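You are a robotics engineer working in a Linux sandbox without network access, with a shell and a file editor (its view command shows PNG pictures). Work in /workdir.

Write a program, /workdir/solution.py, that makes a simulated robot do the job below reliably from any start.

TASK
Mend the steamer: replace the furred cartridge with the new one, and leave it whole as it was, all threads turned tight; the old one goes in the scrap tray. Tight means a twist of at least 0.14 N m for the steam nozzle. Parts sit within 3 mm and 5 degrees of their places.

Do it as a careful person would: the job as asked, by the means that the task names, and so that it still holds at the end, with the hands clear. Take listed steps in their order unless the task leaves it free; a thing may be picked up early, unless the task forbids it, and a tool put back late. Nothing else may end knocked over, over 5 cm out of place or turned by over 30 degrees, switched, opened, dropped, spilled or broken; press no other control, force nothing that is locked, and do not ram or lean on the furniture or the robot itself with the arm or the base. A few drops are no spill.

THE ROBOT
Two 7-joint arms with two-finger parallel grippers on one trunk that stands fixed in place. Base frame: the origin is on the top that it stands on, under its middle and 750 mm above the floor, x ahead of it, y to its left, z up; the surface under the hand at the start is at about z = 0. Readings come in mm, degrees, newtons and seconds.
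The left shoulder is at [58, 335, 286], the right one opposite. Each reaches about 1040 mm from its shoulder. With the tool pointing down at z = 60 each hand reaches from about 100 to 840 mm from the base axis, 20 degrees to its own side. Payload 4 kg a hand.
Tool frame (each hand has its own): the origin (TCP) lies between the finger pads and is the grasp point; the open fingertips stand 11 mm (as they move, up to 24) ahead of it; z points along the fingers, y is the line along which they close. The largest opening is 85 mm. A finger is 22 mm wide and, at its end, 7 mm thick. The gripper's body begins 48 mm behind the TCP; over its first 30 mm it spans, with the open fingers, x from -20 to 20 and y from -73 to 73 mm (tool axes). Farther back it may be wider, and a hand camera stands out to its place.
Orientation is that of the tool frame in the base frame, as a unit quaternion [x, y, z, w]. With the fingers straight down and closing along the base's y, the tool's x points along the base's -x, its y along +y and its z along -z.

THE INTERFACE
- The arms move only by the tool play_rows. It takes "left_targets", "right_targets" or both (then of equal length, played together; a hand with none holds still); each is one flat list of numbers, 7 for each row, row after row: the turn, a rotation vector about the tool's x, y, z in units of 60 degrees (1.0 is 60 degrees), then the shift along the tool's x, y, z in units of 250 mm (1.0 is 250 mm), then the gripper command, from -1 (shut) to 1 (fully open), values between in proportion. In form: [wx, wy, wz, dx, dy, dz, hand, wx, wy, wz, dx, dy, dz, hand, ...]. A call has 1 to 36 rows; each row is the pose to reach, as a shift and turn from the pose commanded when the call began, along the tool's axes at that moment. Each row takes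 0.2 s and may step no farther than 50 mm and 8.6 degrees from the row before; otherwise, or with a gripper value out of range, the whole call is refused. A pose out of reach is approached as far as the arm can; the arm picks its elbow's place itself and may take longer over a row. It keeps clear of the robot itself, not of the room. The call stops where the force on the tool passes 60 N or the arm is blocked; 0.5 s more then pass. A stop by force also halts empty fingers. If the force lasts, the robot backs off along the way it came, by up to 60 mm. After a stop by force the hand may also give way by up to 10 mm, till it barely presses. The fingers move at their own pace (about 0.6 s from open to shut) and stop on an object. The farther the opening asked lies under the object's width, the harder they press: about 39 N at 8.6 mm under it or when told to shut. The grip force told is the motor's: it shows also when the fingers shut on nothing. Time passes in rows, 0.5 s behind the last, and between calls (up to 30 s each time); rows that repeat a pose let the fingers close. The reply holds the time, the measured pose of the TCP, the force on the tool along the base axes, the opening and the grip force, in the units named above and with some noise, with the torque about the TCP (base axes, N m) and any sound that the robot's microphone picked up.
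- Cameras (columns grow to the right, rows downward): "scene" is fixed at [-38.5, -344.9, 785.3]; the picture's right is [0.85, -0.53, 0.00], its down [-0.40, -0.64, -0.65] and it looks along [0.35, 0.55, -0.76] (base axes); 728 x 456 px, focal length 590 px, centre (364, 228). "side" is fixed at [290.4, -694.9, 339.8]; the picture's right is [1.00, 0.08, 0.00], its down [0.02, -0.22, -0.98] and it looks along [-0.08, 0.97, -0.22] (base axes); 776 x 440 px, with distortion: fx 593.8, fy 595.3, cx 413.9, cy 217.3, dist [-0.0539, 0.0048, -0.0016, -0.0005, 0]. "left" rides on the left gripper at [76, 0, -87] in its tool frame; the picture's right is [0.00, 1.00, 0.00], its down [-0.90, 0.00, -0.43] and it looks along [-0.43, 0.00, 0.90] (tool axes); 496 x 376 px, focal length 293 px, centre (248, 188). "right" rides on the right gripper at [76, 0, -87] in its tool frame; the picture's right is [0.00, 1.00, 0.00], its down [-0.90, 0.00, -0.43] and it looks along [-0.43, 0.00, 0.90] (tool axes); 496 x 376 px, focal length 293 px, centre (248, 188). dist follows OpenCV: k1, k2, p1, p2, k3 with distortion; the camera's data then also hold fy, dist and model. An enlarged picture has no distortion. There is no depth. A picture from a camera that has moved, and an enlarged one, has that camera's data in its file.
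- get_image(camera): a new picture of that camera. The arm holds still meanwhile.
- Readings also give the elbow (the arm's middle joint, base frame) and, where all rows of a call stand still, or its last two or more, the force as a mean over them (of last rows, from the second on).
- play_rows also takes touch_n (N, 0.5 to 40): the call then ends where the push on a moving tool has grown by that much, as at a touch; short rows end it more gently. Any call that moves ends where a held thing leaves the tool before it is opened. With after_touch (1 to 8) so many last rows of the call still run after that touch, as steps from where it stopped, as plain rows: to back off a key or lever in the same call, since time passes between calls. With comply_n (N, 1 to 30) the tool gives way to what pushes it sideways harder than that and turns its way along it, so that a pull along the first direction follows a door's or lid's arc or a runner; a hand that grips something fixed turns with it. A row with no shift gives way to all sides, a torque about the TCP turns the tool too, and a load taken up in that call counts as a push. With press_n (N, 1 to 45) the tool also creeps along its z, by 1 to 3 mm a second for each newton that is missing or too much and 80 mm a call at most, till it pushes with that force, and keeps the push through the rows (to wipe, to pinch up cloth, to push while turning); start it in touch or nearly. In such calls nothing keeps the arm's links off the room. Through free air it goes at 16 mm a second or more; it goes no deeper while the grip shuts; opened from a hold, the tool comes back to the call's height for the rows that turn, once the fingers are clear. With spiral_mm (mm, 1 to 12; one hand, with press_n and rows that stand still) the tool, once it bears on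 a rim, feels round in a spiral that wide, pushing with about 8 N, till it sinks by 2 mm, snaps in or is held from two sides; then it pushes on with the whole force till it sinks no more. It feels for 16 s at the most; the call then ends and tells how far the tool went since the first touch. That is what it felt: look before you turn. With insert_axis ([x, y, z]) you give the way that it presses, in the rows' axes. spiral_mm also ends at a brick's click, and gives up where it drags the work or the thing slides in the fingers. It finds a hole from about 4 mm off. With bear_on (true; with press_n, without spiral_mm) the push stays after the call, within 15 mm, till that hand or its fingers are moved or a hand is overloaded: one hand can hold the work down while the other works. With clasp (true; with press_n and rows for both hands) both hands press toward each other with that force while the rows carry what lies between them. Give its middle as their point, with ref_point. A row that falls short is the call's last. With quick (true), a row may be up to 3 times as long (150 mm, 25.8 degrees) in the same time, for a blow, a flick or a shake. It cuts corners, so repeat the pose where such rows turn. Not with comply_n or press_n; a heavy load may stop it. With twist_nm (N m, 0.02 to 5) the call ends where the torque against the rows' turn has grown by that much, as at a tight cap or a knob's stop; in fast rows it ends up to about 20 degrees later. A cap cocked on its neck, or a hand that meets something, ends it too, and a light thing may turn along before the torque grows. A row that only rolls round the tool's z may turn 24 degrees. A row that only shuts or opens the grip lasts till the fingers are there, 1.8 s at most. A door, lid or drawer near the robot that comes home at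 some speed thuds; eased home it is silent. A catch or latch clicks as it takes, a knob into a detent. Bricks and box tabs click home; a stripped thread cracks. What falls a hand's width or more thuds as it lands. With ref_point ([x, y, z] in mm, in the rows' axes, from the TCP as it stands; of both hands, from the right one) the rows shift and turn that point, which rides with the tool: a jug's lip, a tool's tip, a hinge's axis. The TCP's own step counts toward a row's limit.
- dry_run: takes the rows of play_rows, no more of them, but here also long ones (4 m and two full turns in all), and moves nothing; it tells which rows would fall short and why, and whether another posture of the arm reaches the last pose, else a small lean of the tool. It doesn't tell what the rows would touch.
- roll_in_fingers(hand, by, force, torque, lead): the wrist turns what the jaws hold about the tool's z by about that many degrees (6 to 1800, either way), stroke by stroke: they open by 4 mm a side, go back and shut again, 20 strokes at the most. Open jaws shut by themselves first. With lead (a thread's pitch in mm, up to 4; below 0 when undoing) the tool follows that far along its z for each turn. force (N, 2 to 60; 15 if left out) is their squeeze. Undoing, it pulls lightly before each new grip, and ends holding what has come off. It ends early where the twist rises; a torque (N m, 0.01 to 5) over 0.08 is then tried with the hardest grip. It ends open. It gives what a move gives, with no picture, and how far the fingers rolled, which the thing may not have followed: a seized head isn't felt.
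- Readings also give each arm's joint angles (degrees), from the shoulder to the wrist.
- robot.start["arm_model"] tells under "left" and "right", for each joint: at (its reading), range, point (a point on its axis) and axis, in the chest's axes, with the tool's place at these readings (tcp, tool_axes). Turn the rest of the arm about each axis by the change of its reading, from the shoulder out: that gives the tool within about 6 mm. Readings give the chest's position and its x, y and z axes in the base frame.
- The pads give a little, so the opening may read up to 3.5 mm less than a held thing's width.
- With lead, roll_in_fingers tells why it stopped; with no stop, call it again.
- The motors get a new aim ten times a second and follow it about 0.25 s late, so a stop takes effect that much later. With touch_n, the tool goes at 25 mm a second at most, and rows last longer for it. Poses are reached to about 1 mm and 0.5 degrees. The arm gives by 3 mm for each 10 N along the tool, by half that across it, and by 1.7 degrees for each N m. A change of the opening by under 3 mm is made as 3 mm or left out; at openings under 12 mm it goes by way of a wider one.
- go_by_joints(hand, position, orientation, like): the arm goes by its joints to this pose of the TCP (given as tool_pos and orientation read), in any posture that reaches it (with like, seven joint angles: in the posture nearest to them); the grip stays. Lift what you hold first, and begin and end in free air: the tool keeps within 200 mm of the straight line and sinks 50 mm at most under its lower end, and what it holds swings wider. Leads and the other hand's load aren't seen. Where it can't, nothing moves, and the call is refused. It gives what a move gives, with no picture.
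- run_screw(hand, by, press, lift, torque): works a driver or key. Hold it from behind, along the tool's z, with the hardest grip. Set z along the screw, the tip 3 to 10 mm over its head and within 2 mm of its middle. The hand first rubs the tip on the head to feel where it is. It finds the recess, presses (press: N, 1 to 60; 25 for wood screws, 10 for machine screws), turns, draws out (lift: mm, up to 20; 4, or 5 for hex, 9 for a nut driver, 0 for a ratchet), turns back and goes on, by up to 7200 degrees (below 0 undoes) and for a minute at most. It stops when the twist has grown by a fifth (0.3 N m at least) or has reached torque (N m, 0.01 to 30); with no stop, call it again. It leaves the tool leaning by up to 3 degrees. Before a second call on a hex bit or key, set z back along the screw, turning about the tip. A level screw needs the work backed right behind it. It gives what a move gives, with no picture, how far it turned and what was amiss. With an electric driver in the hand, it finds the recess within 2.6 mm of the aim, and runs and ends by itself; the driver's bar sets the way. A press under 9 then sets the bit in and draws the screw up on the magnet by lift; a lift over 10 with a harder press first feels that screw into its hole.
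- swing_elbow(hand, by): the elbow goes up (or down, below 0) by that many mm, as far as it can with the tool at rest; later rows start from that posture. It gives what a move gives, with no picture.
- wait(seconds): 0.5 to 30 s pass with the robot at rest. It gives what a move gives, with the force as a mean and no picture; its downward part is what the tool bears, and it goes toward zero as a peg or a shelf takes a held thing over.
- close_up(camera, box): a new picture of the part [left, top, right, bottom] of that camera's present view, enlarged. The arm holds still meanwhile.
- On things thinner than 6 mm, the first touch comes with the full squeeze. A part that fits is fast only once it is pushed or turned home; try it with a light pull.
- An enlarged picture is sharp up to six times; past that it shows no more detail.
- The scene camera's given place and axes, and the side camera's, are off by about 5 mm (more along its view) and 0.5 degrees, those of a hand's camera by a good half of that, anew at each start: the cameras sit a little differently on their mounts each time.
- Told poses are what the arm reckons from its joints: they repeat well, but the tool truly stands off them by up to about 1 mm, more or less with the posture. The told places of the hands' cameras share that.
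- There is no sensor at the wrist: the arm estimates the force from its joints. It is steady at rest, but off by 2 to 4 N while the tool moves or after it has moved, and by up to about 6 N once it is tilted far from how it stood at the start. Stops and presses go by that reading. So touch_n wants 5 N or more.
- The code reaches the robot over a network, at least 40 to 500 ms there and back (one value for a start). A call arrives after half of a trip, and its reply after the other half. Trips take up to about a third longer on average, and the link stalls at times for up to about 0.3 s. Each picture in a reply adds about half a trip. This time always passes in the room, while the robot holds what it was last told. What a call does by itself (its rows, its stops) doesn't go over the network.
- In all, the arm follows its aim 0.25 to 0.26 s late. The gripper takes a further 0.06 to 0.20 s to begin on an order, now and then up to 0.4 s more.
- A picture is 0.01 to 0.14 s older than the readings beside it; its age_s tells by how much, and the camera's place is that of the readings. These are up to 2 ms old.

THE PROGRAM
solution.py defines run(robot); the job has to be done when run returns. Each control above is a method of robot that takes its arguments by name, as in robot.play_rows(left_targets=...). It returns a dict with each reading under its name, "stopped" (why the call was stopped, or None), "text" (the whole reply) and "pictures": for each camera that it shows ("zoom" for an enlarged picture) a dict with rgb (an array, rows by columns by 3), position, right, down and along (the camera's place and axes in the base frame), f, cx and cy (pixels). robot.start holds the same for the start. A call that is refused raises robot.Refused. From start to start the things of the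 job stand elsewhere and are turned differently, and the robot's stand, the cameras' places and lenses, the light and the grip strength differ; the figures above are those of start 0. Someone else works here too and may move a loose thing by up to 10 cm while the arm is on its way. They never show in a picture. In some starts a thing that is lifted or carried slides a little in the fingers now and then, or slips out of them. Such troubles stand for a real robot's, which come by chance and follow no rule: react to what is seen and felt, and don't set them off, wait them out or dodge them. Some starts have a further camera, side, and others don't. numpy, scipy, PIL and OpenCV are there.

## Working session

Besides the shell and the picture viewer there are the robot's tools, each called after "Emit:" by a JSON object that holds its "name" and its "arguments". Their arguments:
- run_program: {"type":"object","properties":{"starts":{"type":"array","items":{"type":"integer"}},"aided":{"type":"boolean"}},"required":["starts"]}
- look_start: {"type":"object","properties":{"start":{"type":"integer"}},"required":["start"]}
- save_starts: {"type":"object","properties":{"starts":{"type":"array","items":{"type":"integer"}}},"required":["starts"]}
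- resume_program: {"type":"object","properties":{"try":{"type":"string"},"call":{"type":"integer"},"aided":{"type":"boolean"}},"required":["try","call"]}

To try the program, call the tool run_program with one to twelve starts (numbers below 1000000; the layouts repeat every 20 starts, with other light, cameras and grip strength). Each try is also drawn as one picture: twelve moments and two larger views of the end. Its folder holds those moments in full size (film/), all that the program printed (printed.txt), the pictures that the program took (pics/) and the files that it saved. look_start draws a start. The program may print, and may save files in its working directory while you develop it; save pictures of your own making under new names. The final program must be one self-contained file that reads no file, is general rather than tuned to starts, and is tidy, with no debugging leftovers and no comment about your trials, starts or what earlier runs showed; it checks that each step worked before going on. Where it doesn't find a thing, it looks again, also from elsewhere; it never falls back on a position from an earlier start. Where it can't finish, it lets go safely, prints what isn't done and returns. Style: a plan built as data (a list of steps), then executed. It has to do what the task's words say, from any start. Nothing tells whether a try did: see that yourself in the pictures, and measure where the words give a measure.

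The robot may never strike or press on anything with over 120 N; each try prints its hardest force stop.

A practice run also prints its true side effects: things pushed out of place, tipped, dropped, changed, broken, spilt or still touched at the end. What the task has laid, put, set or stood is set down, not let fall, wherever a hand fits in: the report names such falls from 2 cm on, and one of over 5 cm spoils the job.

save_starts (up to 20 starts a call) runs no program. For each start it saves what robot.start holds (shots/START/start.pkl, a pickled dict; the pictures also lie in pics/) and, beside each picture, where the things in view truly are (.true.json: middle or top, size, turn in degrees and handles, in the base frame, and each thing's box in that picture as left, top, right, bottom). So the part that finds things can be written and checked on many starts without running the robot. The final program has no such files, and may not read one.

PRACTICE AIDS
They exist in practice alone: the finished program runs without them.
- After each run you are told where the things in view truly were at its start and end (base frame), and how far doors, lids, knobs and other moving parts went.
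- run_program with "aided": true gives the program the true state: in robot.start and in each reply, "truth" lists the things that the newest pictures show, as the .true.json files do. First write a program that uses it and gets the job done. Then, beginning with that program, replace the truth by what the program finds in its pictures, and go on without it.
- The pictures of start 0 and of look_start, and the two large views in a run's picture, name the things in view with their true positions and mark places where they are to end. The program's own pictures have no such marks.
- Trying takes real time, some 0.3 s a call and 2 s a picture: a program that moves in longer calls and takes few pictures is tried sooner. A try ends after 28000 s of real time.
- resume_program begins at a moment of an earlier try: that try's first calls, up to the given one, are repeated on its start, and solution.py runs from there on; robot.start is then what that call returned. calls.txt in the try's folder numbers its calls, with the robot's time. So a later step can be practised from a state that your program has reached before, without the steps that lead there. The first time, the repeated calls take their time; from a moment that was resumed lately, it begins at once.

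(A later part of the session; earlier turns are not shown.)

Emit:
{"name": "run_program", "arguments": {"starts": [8010,8111,8212,8313,8414,8515,8616,8717,8818,8919]}}

```text
start 8010: the program ran to its end; ended at 540 s after 335 calls; force stops 0; side effects: none; picture: runs/047_start8010/film.png
truly, at the start (base frame, mm): cap steamer middle [330.0, 21.0, 36.0], turned -100.0 degrees; new cartridge middle [121.0, 244.0, 17.0], turned 82.0 degrees; steam dome middle [330.0, 21.0, 105.0], turned -100.0 degrees; scrap tray top [341.0, 272.0, 4.0], turned -87.0 degrees; cap steamer leaflet middle [563.0, 71.0, 133.0], turned -91.0 degrees; box lid middle [263.0, 508.0, 100.0], turned -88.0 degrees; scrap tray middle [341.0, 272.0, 15.0], turned -87.0 degrees; baseball cap middle [294.0, 505.0, 74.0], its own corners [[165.0, 584.0, 38.0], [165.0, 441.0, 27.0], [373.0, 430.0, 60.0], [370.0, 566.0, 82.0]], 71% lying open; storage box middle [263.0, 508.0, 50.0], turned -88.0 degrees; baseball cap middle [272.0, 514.0, 49.0], its own corners [[123.0, 580.0, 15.0], [133.0, 430.0, 13.0], [343.0, 438.0, 15.0], [400.0, 607.0, 62.0]], 68% lying open; cartridge board middle [216.0, 200.0, 12.0], turned -100.0 degrees
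truly, at the end (base frame, mm): cap steamer middle [330.0, 21.0, 36.0], turned -100.0 degrees; new cartridge middle [330.0, 20.0, 62.0], turned -148.0 degrees; steam dome middle [330.0, 21.0, 105.0], turned -100.0 degrees; furred cartridge middle [341.0, 272.0, 39.0], turned -88.0 degrees; scrap tray top [341.0, 272.0, 4.0], turned -87.0 degrees; box lid middle [263.0, 508.0, 100.0], turned -88.0 degrees; lid of the empty box middle [495.0, -665.0, 100.0], turned -92.0 degrees; baseball cap middle [294.0, 505.0, 74.0], its own corners [[165.0, 584.0, 38.0], [165.0, 441.0, 27.0], [373.0, 430.0, 60.0], [370.0, 566.0, 82.0]], 71% lying open; storage box middle [263.0, 508.0, 50.0], turned -88.0 degrees; lint roller roll middle [222.0, -607.0, 26.0], turned to 0.0 degrees (shut 0.0, open 360.0); baseball cap middle [272.0, 514.0, 49.0], its own corners [[123.0, 580.0, 15.0], [133.0, 430.0, 13.0], [343.0, 438.0, 15.0], [400.0, 607.0, 62.0]], 68% lying open; lint roller middle [215.0, -658.0, 26.0], turned 82.0 degrees; empty storage box middle [495.0, -665.0, 50.0], turned -92.0 degrees; sponge middle [390.0, -485.0, 16.0]; cap brush middle [209.0, -428.0, 16.0], turned -62.0 degrees; spray bottle middle [600.0, -485.0, 135.0], turned -70.0 degrees
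truly, parts that move: lint roller roll turns from 0 (shut) to 360 (open) degrees: 0 at the start, 0 to 0 on the way, 0 at the end
set the dome aside: the dome has slipped out of the fingers
The steamer is mended.

start 8111: the program ran to its end; ended at 544 s after 326 calls; force stops 0; side effects: none; picture: runs/047_start8111/film.png
truly, at the start (base frame, mm): cap steamer middle [268.0, -17.0, 36.0], turned -86.0 degrees; new cartridge middle [247.0, 246.0, 43.0], turned -82.0 degrees; steam dome middle [268.0, -17.0, 105.0], turned -86.0 degrees; scrap tray top [377.0, 283.0, 4.0], turned -76.0 degrees; scrap tray middle [377.0, 283.0, 15.0], turned -76.0 degrees; cap steamer leaflet middle [568.0, 9.0, 133.0], turned -92.0 degrees; box lid middle [263.0, 508.0, 100.0], turned -88.0 degrees; baseball cap middle [294.0, 505.0, 74.0], its own corners [[165.0, 584.0, 38.0], [165.0, 441.0, 27.0], [373.0, 430.0, 60.0], [370.0, 566.0, 82.0]], 71% lying open; cartridge board middle [247.0, 246.0, 12.0], turned -82.0 degrees; storage box middle [263.0, 508.0, 50.0], turned -88.0 degrees; baseball cap middle [272.0, 514.0, 49.0], its own corners [[123.0, 580.0, 15.0], [133.0, 430.0, 13.0], [343.0, 438.0, 15.0], [400.0, 607.0, 62.0]], 68% lying open; spray bottle trigger middle [587.0, -451.0, 225.0], turned to -0.0 degrees (shut 0.0, open 20.0)
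truly, at the end (base frame, mm): cap steamer middle [268.0, -17.0, 36.0], turned -86.0 degrees; new cartridge middle [268.0, -17.0, 62.0], turned -96.0 degrees; steam dome middle [268.0, -17.0, 105.0], turned -86.0 degrees; furred cartridge middle [377.0, 284.0, 39.0], turned -35.0 degrees; scrap tray top [377.0, 283.0, 4.0], turned -76.0 degrees; box lid middle [263.0, 508.0, 100.0], turned -88.0 degrees; lid of the empty box middle [495.0, -665.0, 100.0], turned -92.0 degrees; spray bottle trigger middle [587.0, -451.0, 225.0], turned to -0.0 degrees (shut 0.0, open 20.0); baseball cap middle [294.0, 505.0, 74.0], its own corners [[165.0, 584.0, 38.0], [165.0, 441.0, 27.0], [373.0, 430.0, 60.0], [370.0, 566.0, 82.0]], 71% lying open; storage box middle [263.0, 508.0, 50.0], turned -88.0 degrees; lint roller roll middle [222.0, -607.0, 26.0], turned to 0.0 degrees (shut 0.0, open 360.0); baseball cap middle [272.0, 514.0, 49.0], its own corners [[123.0, 580.0, 15.0], [133.0, 430.0, 13.0], [343.0, 438.0, 15.0], [400.0, 607.0, 62.0]], 68% lying open; lint roller middle [215.0, -658.0, 26.0], turned 82.0 degrees; empty storage box middle [495.0, -665.0, 50.0], turned -92.0 degrees; sponge middle [390.0, -485.0, 16.0]; cap brush middle [209.0, -428.0, 16.0], turned -62.0 degrees
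truly, parts that move: spray bottle trigger turns from 0 (shut) to 20 (open) degrees: -0 at the start, -0 to -0 on the way, -0 at the end; lint roller roll turns from 0 (shut) to 360 (open) degrees: 0 at the start, 0 to 0 on the way, 0 at the end
The steamer is mended.

start 8212: the program ran to its end; ended at 616 s after 380 calls; force stops 0; side effects: none; picture: runs/047_start8212/film.png
truly, at the start (base frame, mm): cap steamer middle [317.0, -69.0, 36.0], turned -54.0 degrees; new cartridge middle [188.0, 111.0, 17.0], turned 29.0 degrees; steam dome middle [317.0, -69.0, 105.0], turned -54.0 degrees; scrap tray top [336.0, 242.0, 4.0], turned -103.0 degrees; cap steamer leaflet middle [560.0, 15.0, 133.0], turned -90.0 degrees; scrap tray middle [336.0, 242.0, 15.0], turned -103.0 degrees; spray bottle trigger middle [587.0, -451.0, 225.0], turned to -0.0 degrees (shut 0.0, open 20.0); cartridge board middle [176.0, 212.0, 12.0], turned -59.0 degrees; box lid middle [263.0, 508.0, 100.0], turned -88.0 degrees; spray bottle middle [600.0, -485.0, 135.0], turned -70.0 degrees; baseball cap middle [294.0, 505.0, 74.0], its own corners [[165.0, 584.0, 38.0], [165.0, 441.0, 27.0], [373.0, 430.0, 60.0], [370.0, 566.0, 82.0]], 71% lying open; sponge middle [390.0, -485.0, 16.0]
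truly, at the end (base frame, mm): cap steamer middle [316.0, -69.0, 36.0], turned -54.0 degrees; new cartridge middle [316.0, -69.0, 62.0], turned 53.0 degrees; steam dome middle [316.0, -69.0, 105.0], turned -47.0 degrees; furred cartridge middle [337.0, 242.0, 39.0], turned -36.0 degrees; scrap tray top [336.0, 242.0, 4.0], turned -103.0 degrees; box lid middle [263.0, 508.0, 100.0], turned -88.0 degrees; lid of the empty box middle [495.0, -665.0, 100.0], turned -92.0 degrees; baseball cap middle [294.0, 505.0, 74.0], its own corners [[165.0, 584.0, 38.0], [165.0, 441.0, 27.0], [373.0, 430.0, 60.0], [370.0, 566.0, 82.0]], 71% lying open; spray bottle trigger middle [587.0, -451.0, 225.0], turned to -0.0 degrees (shut 0.0, open 20.0); storage box middle [263.0, 508.0, 50.0], turned -88.0 degrees; lint roller roll middle [222.0, -607.0, 26.0], turned to 0.0 degrees (shut 0.0, open 360.0); baseball cap middle [272.0, 514.0, 49.0], its own corners [[123.0, 580.0, 15.0], [133.0, 430.0, 13.0], [343.0, 438.0, 15.0], [400.0, 607.0, 62.0]], 68% lying open; lint roller middle [215.0, -658.0, 26.0], turned 82.0 degrees; empty storage box middle [495.0, -665.0, 50.0], turned -92.0 degrees; sponge middle [390.0, -485.0, 16.0]; cap brush middle [209.0, -428.0, 16.0], turned -62.0 degrees
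truly, parts that move: spray bottle trigger turns from 0 (shut) to 20 (open) degrees: -0 at the start, -0 to -0 on the way, -0 at the end; lint roller roll turns from 0 (shut) to 360 (open) degrees: 0 at the start, 0 to 0 on the way, 0 at the end
set the dome aside: the dome has slipped out of the fingers
set the nozzle aside: the nozzle has slipped out of the fingers
The steamer is mended.

start 8313: the program ran to its end; ended at 693 s after 362 calls; force stops 0; side effects: none; picture: runs/047_start8313/film.png
truly, at the start (base frame, mm): cap steamer middle [216.0, -55.0, 36.0], turned -101.0 degrees; new cartridge middle [201.0, 205.0, 43.0], turned 21.0 degrees; steam dome middle [216.0, -55.0, 105.0], turned -101.0 degrees; scrap tray top [358.0, 294.0, 4.0], turned -95.0 degrees; scrap tray middle [358.0, 294.0, 15.0], turned -95.0 degrees; cap steamer leaflet middle [550.0, 31.0, 133.0], turned -94.0 degrees; cartridge board middle [234.0, 230.0, 12.0], turned -82.0 degrees; box lid middle [263.0, 508.0, 100.0], turned -88.0 degrees; baseball cap middle [294.0, 505.0, 74.0], its own corners [[165.0, 584.0, 38.0], [165.0, 441.0, 27.0], [373.0, 430.0, 60.0], [370.0, 566.0, 82.0]], 71% lying open; storage box middle [263.0, 508.0, 50.0], turned -88.0 degrees; baseball cap middle [272.0, 514.0, 49.0], its own corners [[123.0, 580.0, 15.0], [133.0, 430.0, 13.0], [343.0, 438.0, 15.0], [400.0, 607.0, 62.0]], 68% lying open; spray bottle middle [600.0, -485.0, 135.0], turned -70.0 degrees
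truly, at the end (base frame, mm): cap steamer middle [217.0, -55.0, 36.0], turned -101.0 degrees; new cartridge middle [217.0, -55.0, 63.0], turned -39.0 degrees; steam dome middle [217.0, -55.0, 105.0], turned -97.0 degrees; furred cartridge middle [358.0, 294.0, 39.0], turned -79.0 degrees; scrap tray top [358.0, 294.0, 4.0], turned -95.0 degrees; box lid middle [263.0, 508.0, 100.0], turned -88.0 degrees; lid of the empty box middle [495.0, -665.0, 100.0], turned -92.0 degrees; baseball cap middle [294.0, 505.0, 74.0], its own corners [[165.0, 584.0, 38.0], [165.0, 441.0, 27.0], [373.0, 430.0, 60.0], [370.0, 566.0, 82.0]], 71% lying open; storage box middle [263.0, 508.0, 50.0], turned -88.0 degrees; lint roller roll middle [222.0, -607.0, 26.0], turned to 0.0 degrees (shut 0.0, open 360.0); baseball cap middle [272.0, 514.0, 49.0], its own corners [[123.0, 580.0, 15.0], [133.0, 430.0, 13.0], [343.0, 438.0, 15.0], [400.0, 607.0, 62.0]], 68% lying open; lint roller middle [215.0, -658.0, 26.0], turned 82.0 degrees; empty storage box middle [495.0, -665.0, 50.0], turned -92.0 degrees; sponge middle [390.0, -485.0, 16.0]; cap brush middle [209.0, -428.0, 16.0], turned -62.0 degrees; spray bottle middle [600.0, -485.0, 135.0], turned -70.0 degrees
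truly, parts that move: lint roller roll turns from 0 (shut) to 360 (open) degrees: 0 at the start, 0 to 0 on the way, 0 at the end
push the new cartridge home: the new cartridge has slipped out of the fingers
press the dome on: the dome is not between the fingers
The steamer is mended.

start 8414: the program ran to its end; ended at 520 s after 328 calls; force stops 0; side effects: none; picture: runs/047_start8414/film.png
truly, at the start (base frame, mm): cap steamer middle [234.0, -9.0, 36.0], turned -103.0 degrees; new cartridge middle [188.0, 118.0, 17.0], turned -33.0 degrees; steam dome middle [234.0, -9.0, 105.0], turned -103.0 degrees; scrap tray top [356.0, 256.0, 4.0], turned -106.0 degrees; cap steamer leaflet middle [556.0, 34.0, 133.0], turned -84.0 degrees; scrap tray middle [356.0, 256.0, 15.0], turned -106.0 degrees; cartridge board middle [213.0, 212.0, 12.0], turned -117.0 degrees; box lid middle [263.0, 508.0, 100.0], turned -88.0 degrees; spray bottle trigger middle [587.0, -451.0, 225.0], turned to -0.0 degrees (shut 0.0, open 20.0); baseball cap middle [294.0, 505.0, 74.0], its own corners [[165.0, 584.0, 38.0], [165.0, 441.0, 27.0], [373.0, 430.0, 60.0], [370.0, 566.0, 82.0]], 71% lying open; storage box middle [263.0, 508.0, 50.0], turned -88.0 degrees; baseball cap middle [272.0, 514.0, 49.0], its own corners [[123.0, 580.0, 15.0], [133.0, 430.0, 13.0], [343.0, 438.0, 15.0], [400.0, 607.0, 62.0]], 68% lying open; spray bottle middle [600.0, -485.0, 135.0], turned -70.0 degrees
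truly, at the end (base frame, mm): cap steamer middle [234.0, -9.0, 36.0], turned -103.0 degrees; new cartridge middle [235.0, -10.0, 62.0], turned 35.0 degrees; steam dome middle [234.0, -9.0, 105.0], turned -104.0 degrees; furred cartridge middle [356.0, 254.0, 39.0], turned -73.0 degrees; scrap tray top [356.0, 256.0, 4.0], turned -106.0 degrees; box lid middle [263.0, 508.0, 100.0], turned -88.0 degrees; lid of the empty box middle [495.0, -665.0, 100.0], turned -92.0 degrees; baseball cap middle [294.0, 505.0, 74.0], its own corners [[165.0, 584.0, 38.0], [165.0, 441.0, 27.0], [373.0, 430.0, 60.0], [370.0, 566.0, 82.0]], 71% lying open; spray bottle trigger middle [587.0, -451.0, 225.0], turned to -0.0 degrees (shut 0.0, open 20.0); storage box middle [263.0, 508.0, 50.0], turned -88.0 degrees; lint roller roll middle [222.0, -607.0, 26.0], turned to 0.0 degrees (shut 0.0, open 360.0); baseball cap middle [272.0, 514.0, 49.0], its own corners [[123.0, 580.0, 15.0], [133.0, 430.0, 13.0], [343.0, 438.0, 15.0], [400.0, 607.0, 62.0]], 68% lying open; lint roller middle [215.0, -658.0, 26.0], turned 82.0 degrees; empty storage box middle [495.0, -665.0, 50.0], turned -92.0 degrees; sponge middle [390.0, -485.0, 16.0]; cap brush middle [209.0, -428.0, 16.0], turned -62.0 degrees
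truly, parts that move: spray bottle trigger turns from 0 (shut) to 20 (open) degrees: -0 at the start, -0 to -0 on the way, -0 at the end; lint roller roll turns from 0 (shut) to 360 (open) degrees: 0 at the start, 0 to 0 on the way, 0 at the end
The steamer is mended.

start 8515: the program ran to its end; ended at 649 s after 354 calls; force stops 0; side effects: none; picture: runs/047_start8515/film.png
truly, at the start (base frame, mm): cap steamer middle [250.0, -19.0, 36.0], turned -52.0 degrees; new cartridge middle [169.0, 238.0, 35.0], turned -91.0 degrees; steam dome middle [250.0, -19.0, 105.0], turned -52.0 degrees; scrap tray top [349.0, 267.0, 4.0], turned -82.0 degrees; scrap tray middle [349.0, 267.0, 15.0], turned -82.0 degrees; cap steamer leaflet middle [555.0, 10.0, 133.0], turned -92.0 degrees; cartridge board middle [230.0, 206.0, 12.0], turned -98.0 degrees; box lid middle [263.0, 508.0, 100.0], turned -88.0 degrees; baseball cap middle [294.0, 505.0, 74.0], its own corners [[165.0, 584.0, 38.0], [165.0, 441.0, 27.0], [373.0, 430.0, 60.0], [370.0, 566.0, 82.0]], 71% lying open; storage box middle [263.0, 508.0, 50.0], turned -88.0 degrees; baseball cap middle [272.0, 514.0, 49.0], its own corners [[123.0, 580.0, 15.0], [133.0, 430.0, 13.0], [343.0, 438.0, 15.0], [400.0, 607.0, 62.0]], 68% lying open; baseball cap middle [269.0, 514.0, 46.0], its own corners [[133.0, 586.0, 6.0], [139.0, 432.0, 6.0], [347.0, 453.0, 14.0], [348.0, 589.0, 16.0]], 70% lying open
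truly, at the end (base frame, mm): cap steamer middle [250.0, -19.0, 36.0], turned -52.0 degrees; new cartridge middle [251.0, -19.0, 62.0], turned -111.0 degrees; steam dome middle [250.0, -19.0, 105.0], turned -57.0 degrees; furred cartridge middle [350.0, 266.0, 39.0], turned 62.0 degrees; scrap tray top [349.0, 267.0, 4.0], turned -82.0 degrees; box lid middle [263.0, 508.0, 100.0], turned -88.0 degrees; lid of the empty box middle [495.0, -665.0, 100.0], turned -92.0 degrees; baseball cap middle [294.0, 505.0, 74.0], its own corners [[165.0, 584.0, 38.0], [165.0, 441.0, 27.0], [373.0, 430.0, 60.0], [370.0, 566.0, 82.0]], 71% lying open; spray bottle trigger middle [587.0, -451.0, 225.0], turned to -0.0 degrees (shut 0.0, open 20.0); storage box middle [263.0, 508.0, 50.0], turned -88.0 degrees; lint roller roll middle [222.0, -607.0, 26.0], turned to 0.0 degrees (shut 0.0, open 360.0); baseball cap middle [272.0, 514.0, 49.0], its own corners [[123.0, 580.0, 15.0], [133.0, 430.0, 13.0], [343.0, 438.0, 15.0], [400.0, 607.0, 62.0]], 68% lying open; lint roller middle [215.0, -658.0, 26.0], turned 82.0 degrees; baseball cap middle [269.0, 514.0, 46.0], its own corners [[133.0, 586.0, 6.0], [139.0, 432.0, 6.0], [347.0, 453.0, 14.0], [348.0, 589.0, 16.0]], 70% lying open; empty storage box middle [495.0, -665.0, 50.0], turned -92.0 degrees; sponge middle [390.0, -485.0, 16.0]
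truly, parts that move: spray bottle trigger turns from 0 (shut) to 20 (open) degrees: -0 at the start, -0 to -0 on the way, -0 at the end; lint roller roll turns from 0 (shut) to 360 (open) degrees: 0 at the start, 0 to 0 on the way, 0 at the end
set the dome aside: the dome has slipped out of the fingers
put the old cartridge in the scrap tray: the old cartridge has slipped out of the fingers
The steamer is mended.

start 8616: the program ran to its end; ended at 616 s after 331 calls; force stops 0; side effects: none; picture: runs/047_start8616/film.png
truly, at the start (base frame, mm): cap steamer middle [291.0, -40.0, 36.0], turned -88.0 degrees; new cartridge middle [237.0, 292.0, 17.0], turned 169.0 degrees; steam dome middle [291.0, -40.0, 105.0], turned -88.0 degrees; scrap tray top [346.0, 290.0, 4.0], turned -78.0 degrees; cap steamer leaflet middle [546.0, 98.0, 133.0], turned -95.0 degrees; scrap tray middle [346.0, 290.0, 15.0], turned -78.0 degrees; box lid middle [263.0, 508.0, 100.0], turned -88.0 degrees; baseball cap middle [294.0, 505.0, 74.0], its own corners [[165.0, 584.0, 38.0], [165.0, 441.0, 27.0], [373.0, 430.0, 60.0], [370.0, 566.0, 82.0]], 71% lying open; spray bottle trigger middle [587.0, -451.0, 225.0], turned to -0.0 degrees (shut 0.0, open 20.0); storage box middle [263.0, 508.0, 50.0], turned -88.0 degrees; cartridge board middle [201.0, 190.0, 12.0], turned -99.0 degrees; baseball cap middle [272.0, 514.0, 49.0], its own corners [[123.0, 580.0, 15.0], [133.0, 430.0, 13.0], [343.0, 438.0, 15.0], [400.0, 607.0, 62.0]], 68% lying open
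truly, at the end (base frame, mm): cap steamer middle [291.0, -40.0, 36.0], turned -88.0 degrees; new cartridge middle [292.0, -40.0, 63.0], turned -31.0 degrees; steam dome middle [291.0, -40.0, 105.0], turned -88.0 degrees; furred cartridge middle [333.0, 289.0, 39.0], turned -90.0 degrees; scrap tray top [346.0, 290.0, 4.0], turned -78.0 degrees; box lid middle [263.0, 508.0, 100.0], turned -88.0 degrees; lid of the empty box middle [495.0, -665.0, 100.0], turned -92.0 degrees; baseball cap middle [294.0, 505.0, 74.0], its own corners [[165.0, 584.0, 38.0], [165.0, 441.0, 27.0], [373.0, 430.0, 60.0], [370.0, 566.0, 82.0]], 71% lying open; spray bottle trigger middle [587.0, -451.0, 225.0], turned to -0.0 degrees (shut 0.0, open 20.0); storage box middle [263.0, 508.0, 50.0], turned -88.0 degrees; lint roller roll middle [222.0, -607.0, 26.0], turned to 0.0 degrees (shut 0.0, open 360.0); baseball cap middle [272.0, 514.0, 49.0], its own corners [[123.0, 580.0, 15.0], [133.0, 430.0, 13.0], [343.0, 438.0, 15.0], [400.0, 607.0, 62.0]], 68% lying open; lint roller middle [215.0, -658.0, 26.0], turned 82.0 degrees; empty storage box middle [495.0, -665.0, 50.0], turned -92.0 degrees; sponge middle [390.0, -485.0, 16.0]; cap brush middle [209.0, -428.0, 16.0], turned -62.0 degrees
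truly, parts that move: spray bottle trigger turns from 0 (shut) to 20 (open) degrees: -0 at the start, -0 to -0 on the way, -0 at the end; lint roller roll turns from 0 (shut) to 360 (open) degrees: 0 at the start, 0 to 0 on the way, 0 at the end
The steamer is mended.

start 8717: the program ran to its end; ended at 570 s after 308 calls; force stops 0; side effects: none; picture: runs/047_start8717/film.png
truly, at the start (base frame, mm): cap steamer middle [281.0, -44.0, 36.0], turned -149.0 degrees; new cartridge middle [264.0, 249.0, 43.0], turned -88.0 degrees; steam dome middle [281.0, -44.0, 105.0], turned -149.0 degrees; scrap tray top [370.0, 254.0, 4.0], turned -97.0 degrees; cap steamer leaflet middle [547.0, 1.0, 133.0], turned -88.0 degrees; scrap tray middle [370.0, 254.0, 15.0], turned -97.0 degrees; spray bottle trigger middle [587.0, -451.0, 225.0], turned to -0.0 degrees (shut 0.0, open 20.0); box lid middle [263.0, 508.0, 100.0], turned -88.0 degrees; cartridge board middle [226.0, 229.0, 12.0], turned -107.0 degrees; baseball cap middle [294.0, 505.0, 74.0], its own corners [[165.0, 584.0, 38.0], [165.0, 441.0, 27.0], [373.0, 430.0, 60.0], [370.0, 566.0, 82.0]], 71% lying open; storage box middle [263.0, 508.0, 50.0], turned -88.0 degrees; spray bottle middle [600.0, -485.0, 135.0], turned -70.0 degrees; baseball cap middle [272.0, 514.0, 49.0], its own corners [[123.0, 580.0, 15.0], [133.0, 430.0, 13.0], [343.0, 438.0, 15.0], [400.0, 607.0, 62.0]], 68% lying open; sponge middle [390.0, -485.0, 16.0]
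truly, at the end (base frame, mm): cap steamer middle [281.0, -43.0, 36.0], turned -149.0 degrees; new cartridge middle [282.0, -42.0, 62.0], turned -104.0 degrees; steam dome middle [281.0, -43.0, 105.0], turned -151.0 degrees; furred cartridge middle [371.0, 254.0, 39.0], turned -140.0 degrees; scrap tray top [370.0, 255.0, 4.0], turned -97.0 degrees; box lid middle [263.0, 508.0, 100.0], turned -88.0 degrees; lid of the empty box middle [495.0, -665.0, 100.0], turned -92.0 degrees; baseball cap middle [294.0, 505.0, 74.0], its own corners [[165.0, 584.0, 38.0], [165.0, 441.0, 27.0], [373.0, 430.0, 60.0], [370.0, 566.0, 82.0]], 71% lying open; spray bottle trigger middle [587.0, -451.0, 225.0], turned to -0.0 degrees (shut 0.0, open 20.0); storage box middle [263.0, 508.0, 50.0], turned -88.0 degrees; lint roller roll middle [222.0, -607.0, 26.0], turned to 0.0 degrees (shut 0.0, open 360.0); baseball cap middle [272.0, 514.0, 49.0], its own corners [[123.0, 580.0, 15.0], [133.0, 430.0, 13.0], [343.0, 438.0, 15.0], [400.0, 607.0, 62.0]], 68% lying open; lint roller middle [215.0, -658.0, 26.0], turned 82.0 degrees; empty storage box middle [495.0, -665.0, 50.0], turned -92.0 degrees; sponge middle [390.0, -485.0, 16.0]; cap brush middle [209.0, -428.0, 16.0], turned -62.0 degrees
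truly, parts that move: spray bottle trigger turns from 0 (shut) to 20 (open) degrees: -0 at the start, -0 to -0 on the way, -0 at the end; lint roller roll turns from 0 (shut) to 360 (open) degrees: 0 at the start, 0 to 0 on the way, 0 at the end
The steamer is mended.

start 8818: the program ran to its end; ended at 658 s after 344 calls; force stops 0; side effects: none; picture: runs/047_start8818/film.png
truly, at the start (base frame, mm): cap steamer middle [245.0, -17.0, 36.0], turned -77.0 degrees; new cartridge middle [254.0, 120.0, 17.0], turned 38.0 degrees; steam dome middle [245.0, -17.0, 105.0], turned -77.0 degrees; scrap tray top [307.0, 303.0, 4.0], turned -73.0 degrees; cap steamer leaflet middle [569.0, -20.0, 133.0], turned -95.0 degrees; scrap tray middle [307.0, 303.0, 15.0], turned -73.0 degrees; box lid middle [263.0, 508.0, 100.0], turned -88.0 degrees; baseball cap middle [294.0, 505.0, 74.0], its own corners [[165.0, 584.0, 38.0], [165.0, 441.0, 27.0], [373.0, 430.0, 60.0], [370.0, 566.0, 82.0]], 71% lying open; spray bottle trigger middle [587.0, -451.0, 225.0], turned to -0.0 degrees (shut 0.0, open 20.0); storage box middle [263.0, 508.0, 50.0], turned -88.0 degrees; baseball cap middle [272.0, 514.0, 49.0], its own corners [[123.0, 580.0, 15.0], [133.0, 430.0, 13.0], [343.0, 438.0, 15.0], [400.0, 607.0, 62.0]], 68% lying open; baseball cap middle [269.0, 514.0, 46.0], its own corners [[133.0, 586.0, 6.0], [139.0, 432.0, 6.0], [347.0, 453.0, 14.0], [348.0, 589.0, 16.0]], 70% lying open; cartridge board middle [168.0, 169.0, 12.0], turned -53.0 degrees; spray bottle middle [600.0, -485.0, 135.0], turned -70.0 degrees
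truly, at the end (base frame, mm): cap steamer middle [245.0, -17.0, 36.0], turned -77.0 degrees; new cartridge middle [246.0, -18.0, 62.0], turned 53.0 degrees; steam dome middle [245.0, -17.0, 105.0], turned -77.0 degrees; furred cartridge middle [308.0, 304.0, 39.0], turned -53.0 degrees; scrap tray top [307.0, 303.0, 4.0], turned -73.0 degrees; box lid middle [263.0, 508.0, 100.0], turned -88.0 degrees; lid of the empty box middle [495.0, -665.0, 100.0], turned -92.0 degrees; baseball cap middle [294.0, 505.0, 74.0], its own corners [[165.0, 584.0, 38.0], [165.0, 441.0, 27.0], [373.0, 430.0, 60.0], [370.0, 566.0, 82.0]], 71% lying open; spray bottle trigger middle [587.0, -451.0, 225.0], turned to -0.0 degrees (shut 0.0, open 20.0); storage box middle [263.0, 508.0, 50.0], turned -88.0 degrees; lint roller roll middle [222.0, -607.0, 26.0], turned to 0.0 degrees (shut 0.0, open 360.0); baseball cap middle [272.0, 514.0, 49.0], its own corners [[123.0, 580.0, 15.0], [133.0, 430.0, 13.0], [343.0, 438.0, 15.0], [400.0, 607.0, 62.0]], 68% lying open; lint roller middle [215.0, -658.0, 26.0], turned 82.0 degrees; baseball cap middle [269.0, 514.0, 46.0], its own corners [[133.0, 586.0, 6.0], [139.0, 432.0, 6.0], [347.0, 453.0, 14.0], [348.0, 589.0, 16.0]], 70% lying open; empty storage box middle [495.0, -665.0, 50.0], turned -92.0 degrees; sponge middle [390.0, -485.0, 16.0]
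truly, parts that move: spray bottle trigger turns from 0 (shut) to 20 (open) degrees: -0 at the start, -0 to -0 on the way, -0 at the end; lint roller roll turns from 0 (shut) to 360 (open) degrees: 0 at the start, 0 to 0 on the way, 0 at the end
The steamer is mended.

start 8919: the program ran to its end; ended at 511 s after 326 calls; force stops 0; side effects: none; picture: runs/047_start8919/film.png
truly, at the start (base frame, mm): cap steamer middle [233.0, -83.0, 36.0], turned -70.0 degrees; new cartridge middle [227.0, 298.0, 17.0], turned -3.0 degrees; steam dome middle [233.0, -83.0, 105.0], turned -70.0 degrees; scrap tray top [340.0, 298.0, 4.0], turned -86.0 degrees; spray bottle trigger middle [587.0, -451.0, 225.0], turned to -0.0 degrees (shut 0.0, open 20.0); cap steamer leaflet middle [543.0, -15.0, 133.0], turned -90.0 degrees; scrap tray middle [340.0, 298.0, 15.0], turned -86.0 degrees; cartridge board middle [204.0, 207.0, 12.0], turned -94.0 degrees; spray bottle middle [600.0, -485.0, 135.0], turned -70.0 degrees; box lid middle [263.0, 508.0, 100.0], turned -88.0 degrees; sponge middle [390.0, -485.0, 16.0]; baseball cap middle [294.0, 505.0, 74.0], its own corners [[165.0, 584.0, 38.0], [165.0, 441.0, 27.0], [373.0, 430.0, 60.0], [370.0, 566.0, 82.0]], 71% lying open; storage box middle [263.0, 508.0, 50.0], turned -88.0 degrees; baseball cap middle [272.0, 514.0, 49.0], its own corners [[123.0, 580.0, 15.0], [133.0, 430.0, 13.0], [343.0, 438.0, 15.0], [400.0, 607.0, 62.0]], 68% lying open
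truly, at the end (base frame, mm): cap steamer middle [233.0, -83.0, 36.0], turned -70.0 degrees; new cartridge middle [233.0, -84.0, 62.0], turned 126.0 degrees; steam dome middle [233.0, -83.0, 105.0], turned -70.0 degrees; furred cartridge middle [332.0, 285.0, 39.0], turned -60.0 degrees; scrap tray top [340.0, 298.0, 4.0], turned -86.0 degrees; box lid middle [263.0, 508.0, 100.0], turned -88.0 degrees; lid of the empty box middle [495.0, -665.0, 100.0], turned -92.0 degrees; baseball cap middle [294.0, 505.0, 74.0], its own corners [[165.0, 584.0, 38.0], [165.0, 441.0, 27.0], [373.0, 430.0, 60.0], [370.0, 566.0, 82.0]], 71% lying open; spray bottle trigger middle [587.0, -451.0, 225.0], turned to -0.0 degrees (shut 0.0, open 20.0); storage box middle [263.0, 508.0, 50.0], turned -88.0 degrees; lint roller roll middle [222.0, -607.0, 26.0], turned to 0.0 degrees (shut 0.0, open 360.0); baseball cap middle [272.0, 514.0, 49.0], its own corners [[123.0, 580.0, 15.0], [133.0, 430.0, 13.0], [343.0, 438.0, 15.0], [400.0, 607.0, 62.0]], 68% lying open; lint roller middle [215.0, -658.0, 26.0], turned 82.0 degrees; empty storage box middle [495.0, -665.0, 50.0], turned -92.0 degrees; sponge middle [390.0, -485.0, 16.0]; cap brush middle [209.0, -428.0, 16.0], turned -62.0 degrees
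truly, parts that move: spray bottle trigger turns from 0 (shut) to 20 (open) degrees: -0 at the start, -0 to -0 on the way, -0 at the end; lint roller roll turns from 0 (shut) to 360 (open) degrees: 0 at the start, 0 to 0 on the way, 0 at the end
The steamer is mended.
```

```bash
cd /workdir/dev; cmp ../solution.py /tmp/solution_clean_047.py && echo "solution is the version that ran"; cat t66.py; python3 t66.py 047; cat ../runs/047_start8515/printed.txt | cut -c1-200; ls ../runs/047_start8515/pics | grep zoom.png | tail -12 | tr '\n' ' '
```

```text
solution is the version that ran
"""t66.py RUN: the nozzle's height on the steamer in the first and the last close-ups that show it there"""
import sys,glob,json; sys.path.insert(0,'/workdir')
from solution import *
from PIL import Image
from multiprocessing import Pool
XY={0:None}
def one(d):
    out=[]; steamer=None
    for f in sorted(glob.glob(d+'/pics/*_zoom.png')):
        p=json.load(open(f[:-3]+'json')); p['rgb']=np.array(Image.open(f).convert('RGB'))
        v=View(p,np.zeros(6)); n=int(f.split('/')[-1][:3])
        mid=(v.size-1)/2
        if steamer is None or n<70:
            g=Pose(at_height(v.on_level(mid,147),52)); q,s=fit(v,[KNOB],g,ON_LEVEL)
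            if s>0.8: steamer=q.foot
            continue
        g=Pose(at_height(steamer,60))
        if not v.shows(g.at(25)[None])[0] or v.position[2]<220 or v.position[2]>300: continue
        q,s=fit(v,NOZZLE.shapes,g,UPRIGHT)
        if s>0.7: out.append(f"#{n}:{q.foot[2]:.1f}")
    return d.split('/')[-1]+' '+' '.join(out)
with Pool(4) as P: print('\n'.join(P.map(one,sorted(glob.glob(f'/workdir/runs/{sys.argv[1]}_start*')))))
047_start8010 #106:65.5 #109:65.4 #275:66.9 #278:66.5 #343:59.3
047_start8111 #91:57.7 #94:58.0 #252:65.6 #255:66.1 #328:57.8
047_start8212 #112:60.8 #115:60.5 #158:68.9 #161:67.7 #324:70.8 #327:70.2 #391:62.3
047_start8313 #95:63.5 #99:63.9 #288:64.7 #291:64.6 #356:57.0
047_start8414 #97:64.0 #101:63.3 #266:67.5 #269:67.3 #335:59.8
047_start8515 #111:56.8 #115:56.9 #295:64.0 #298:64.4 #363:56.7
047_start8616 #96:60.7 #100:60.8 #268:68.3 #271:69.1 #336:61.3
047_start8717 #96:57.9 #100:57.9 #248:65.6 #251:65.3 #317:58.1
047_start8818 #99:62.0 #103:61.7 #281:66.5 #285:67.2 #352:58.9
047_start8919 #94:56.7 #98:56.2 #263:67.8 #266:67.3 #331:59.7
set the dome aside: the dome has slipped out of the fingers
put the old cartridge in the scrap tray: the old cartridge has slipped out of the fingers
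The steamer is mended.
287_zoom.png 295_zoom.png 298_zoom.png 301_zoom.png 363_zoom.png 366_zoom.png 369_zoom.png 372_zoom.png 380_zoom.png 381_zoom.png 390_zoom.png 393_zoom.png 
```

View /workdir/runs/047_start8515/film.png

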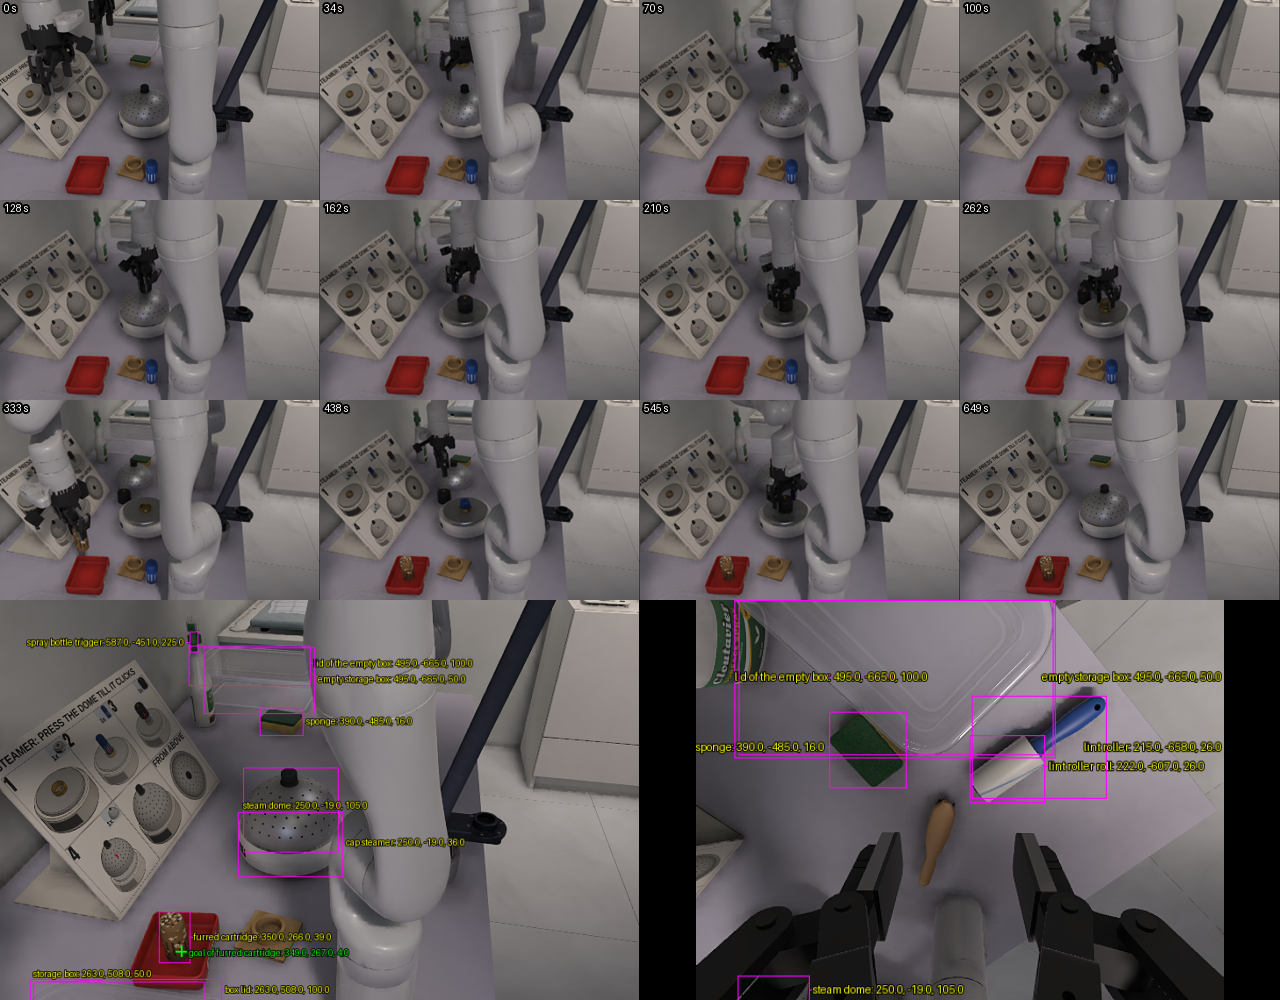

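```bash
cd /workdir && cmp solution.py /tmp/solution_clean_047.py && echo identical && wc -l solution.py && python3 -m py_compile solution.py && echo compiles; grep -nE "open\(|truth|pickle|np\.load|imread|imwrite|\.save\(" solution.py | head -20; ls; ls -d */047* 047* runs/* 2>/dev/null | tail -15
```

```text
identical
1692 solution.py
compiles
__pycache__
dev
pics
runs
shots
solution.py
start0
runs/047_start8212
runs/047_start8313
runs/047_start8313
runs/047_start8414
runs/047_start8414
runs/047_start8515
runs/047_start8515
runs/047_start8616
runs/047_start8616
runs/047_start8717
runs/047_start8717
runs/047_start8818
runs/047_start8818
runs/047_start8919
runs/047_start8919
```

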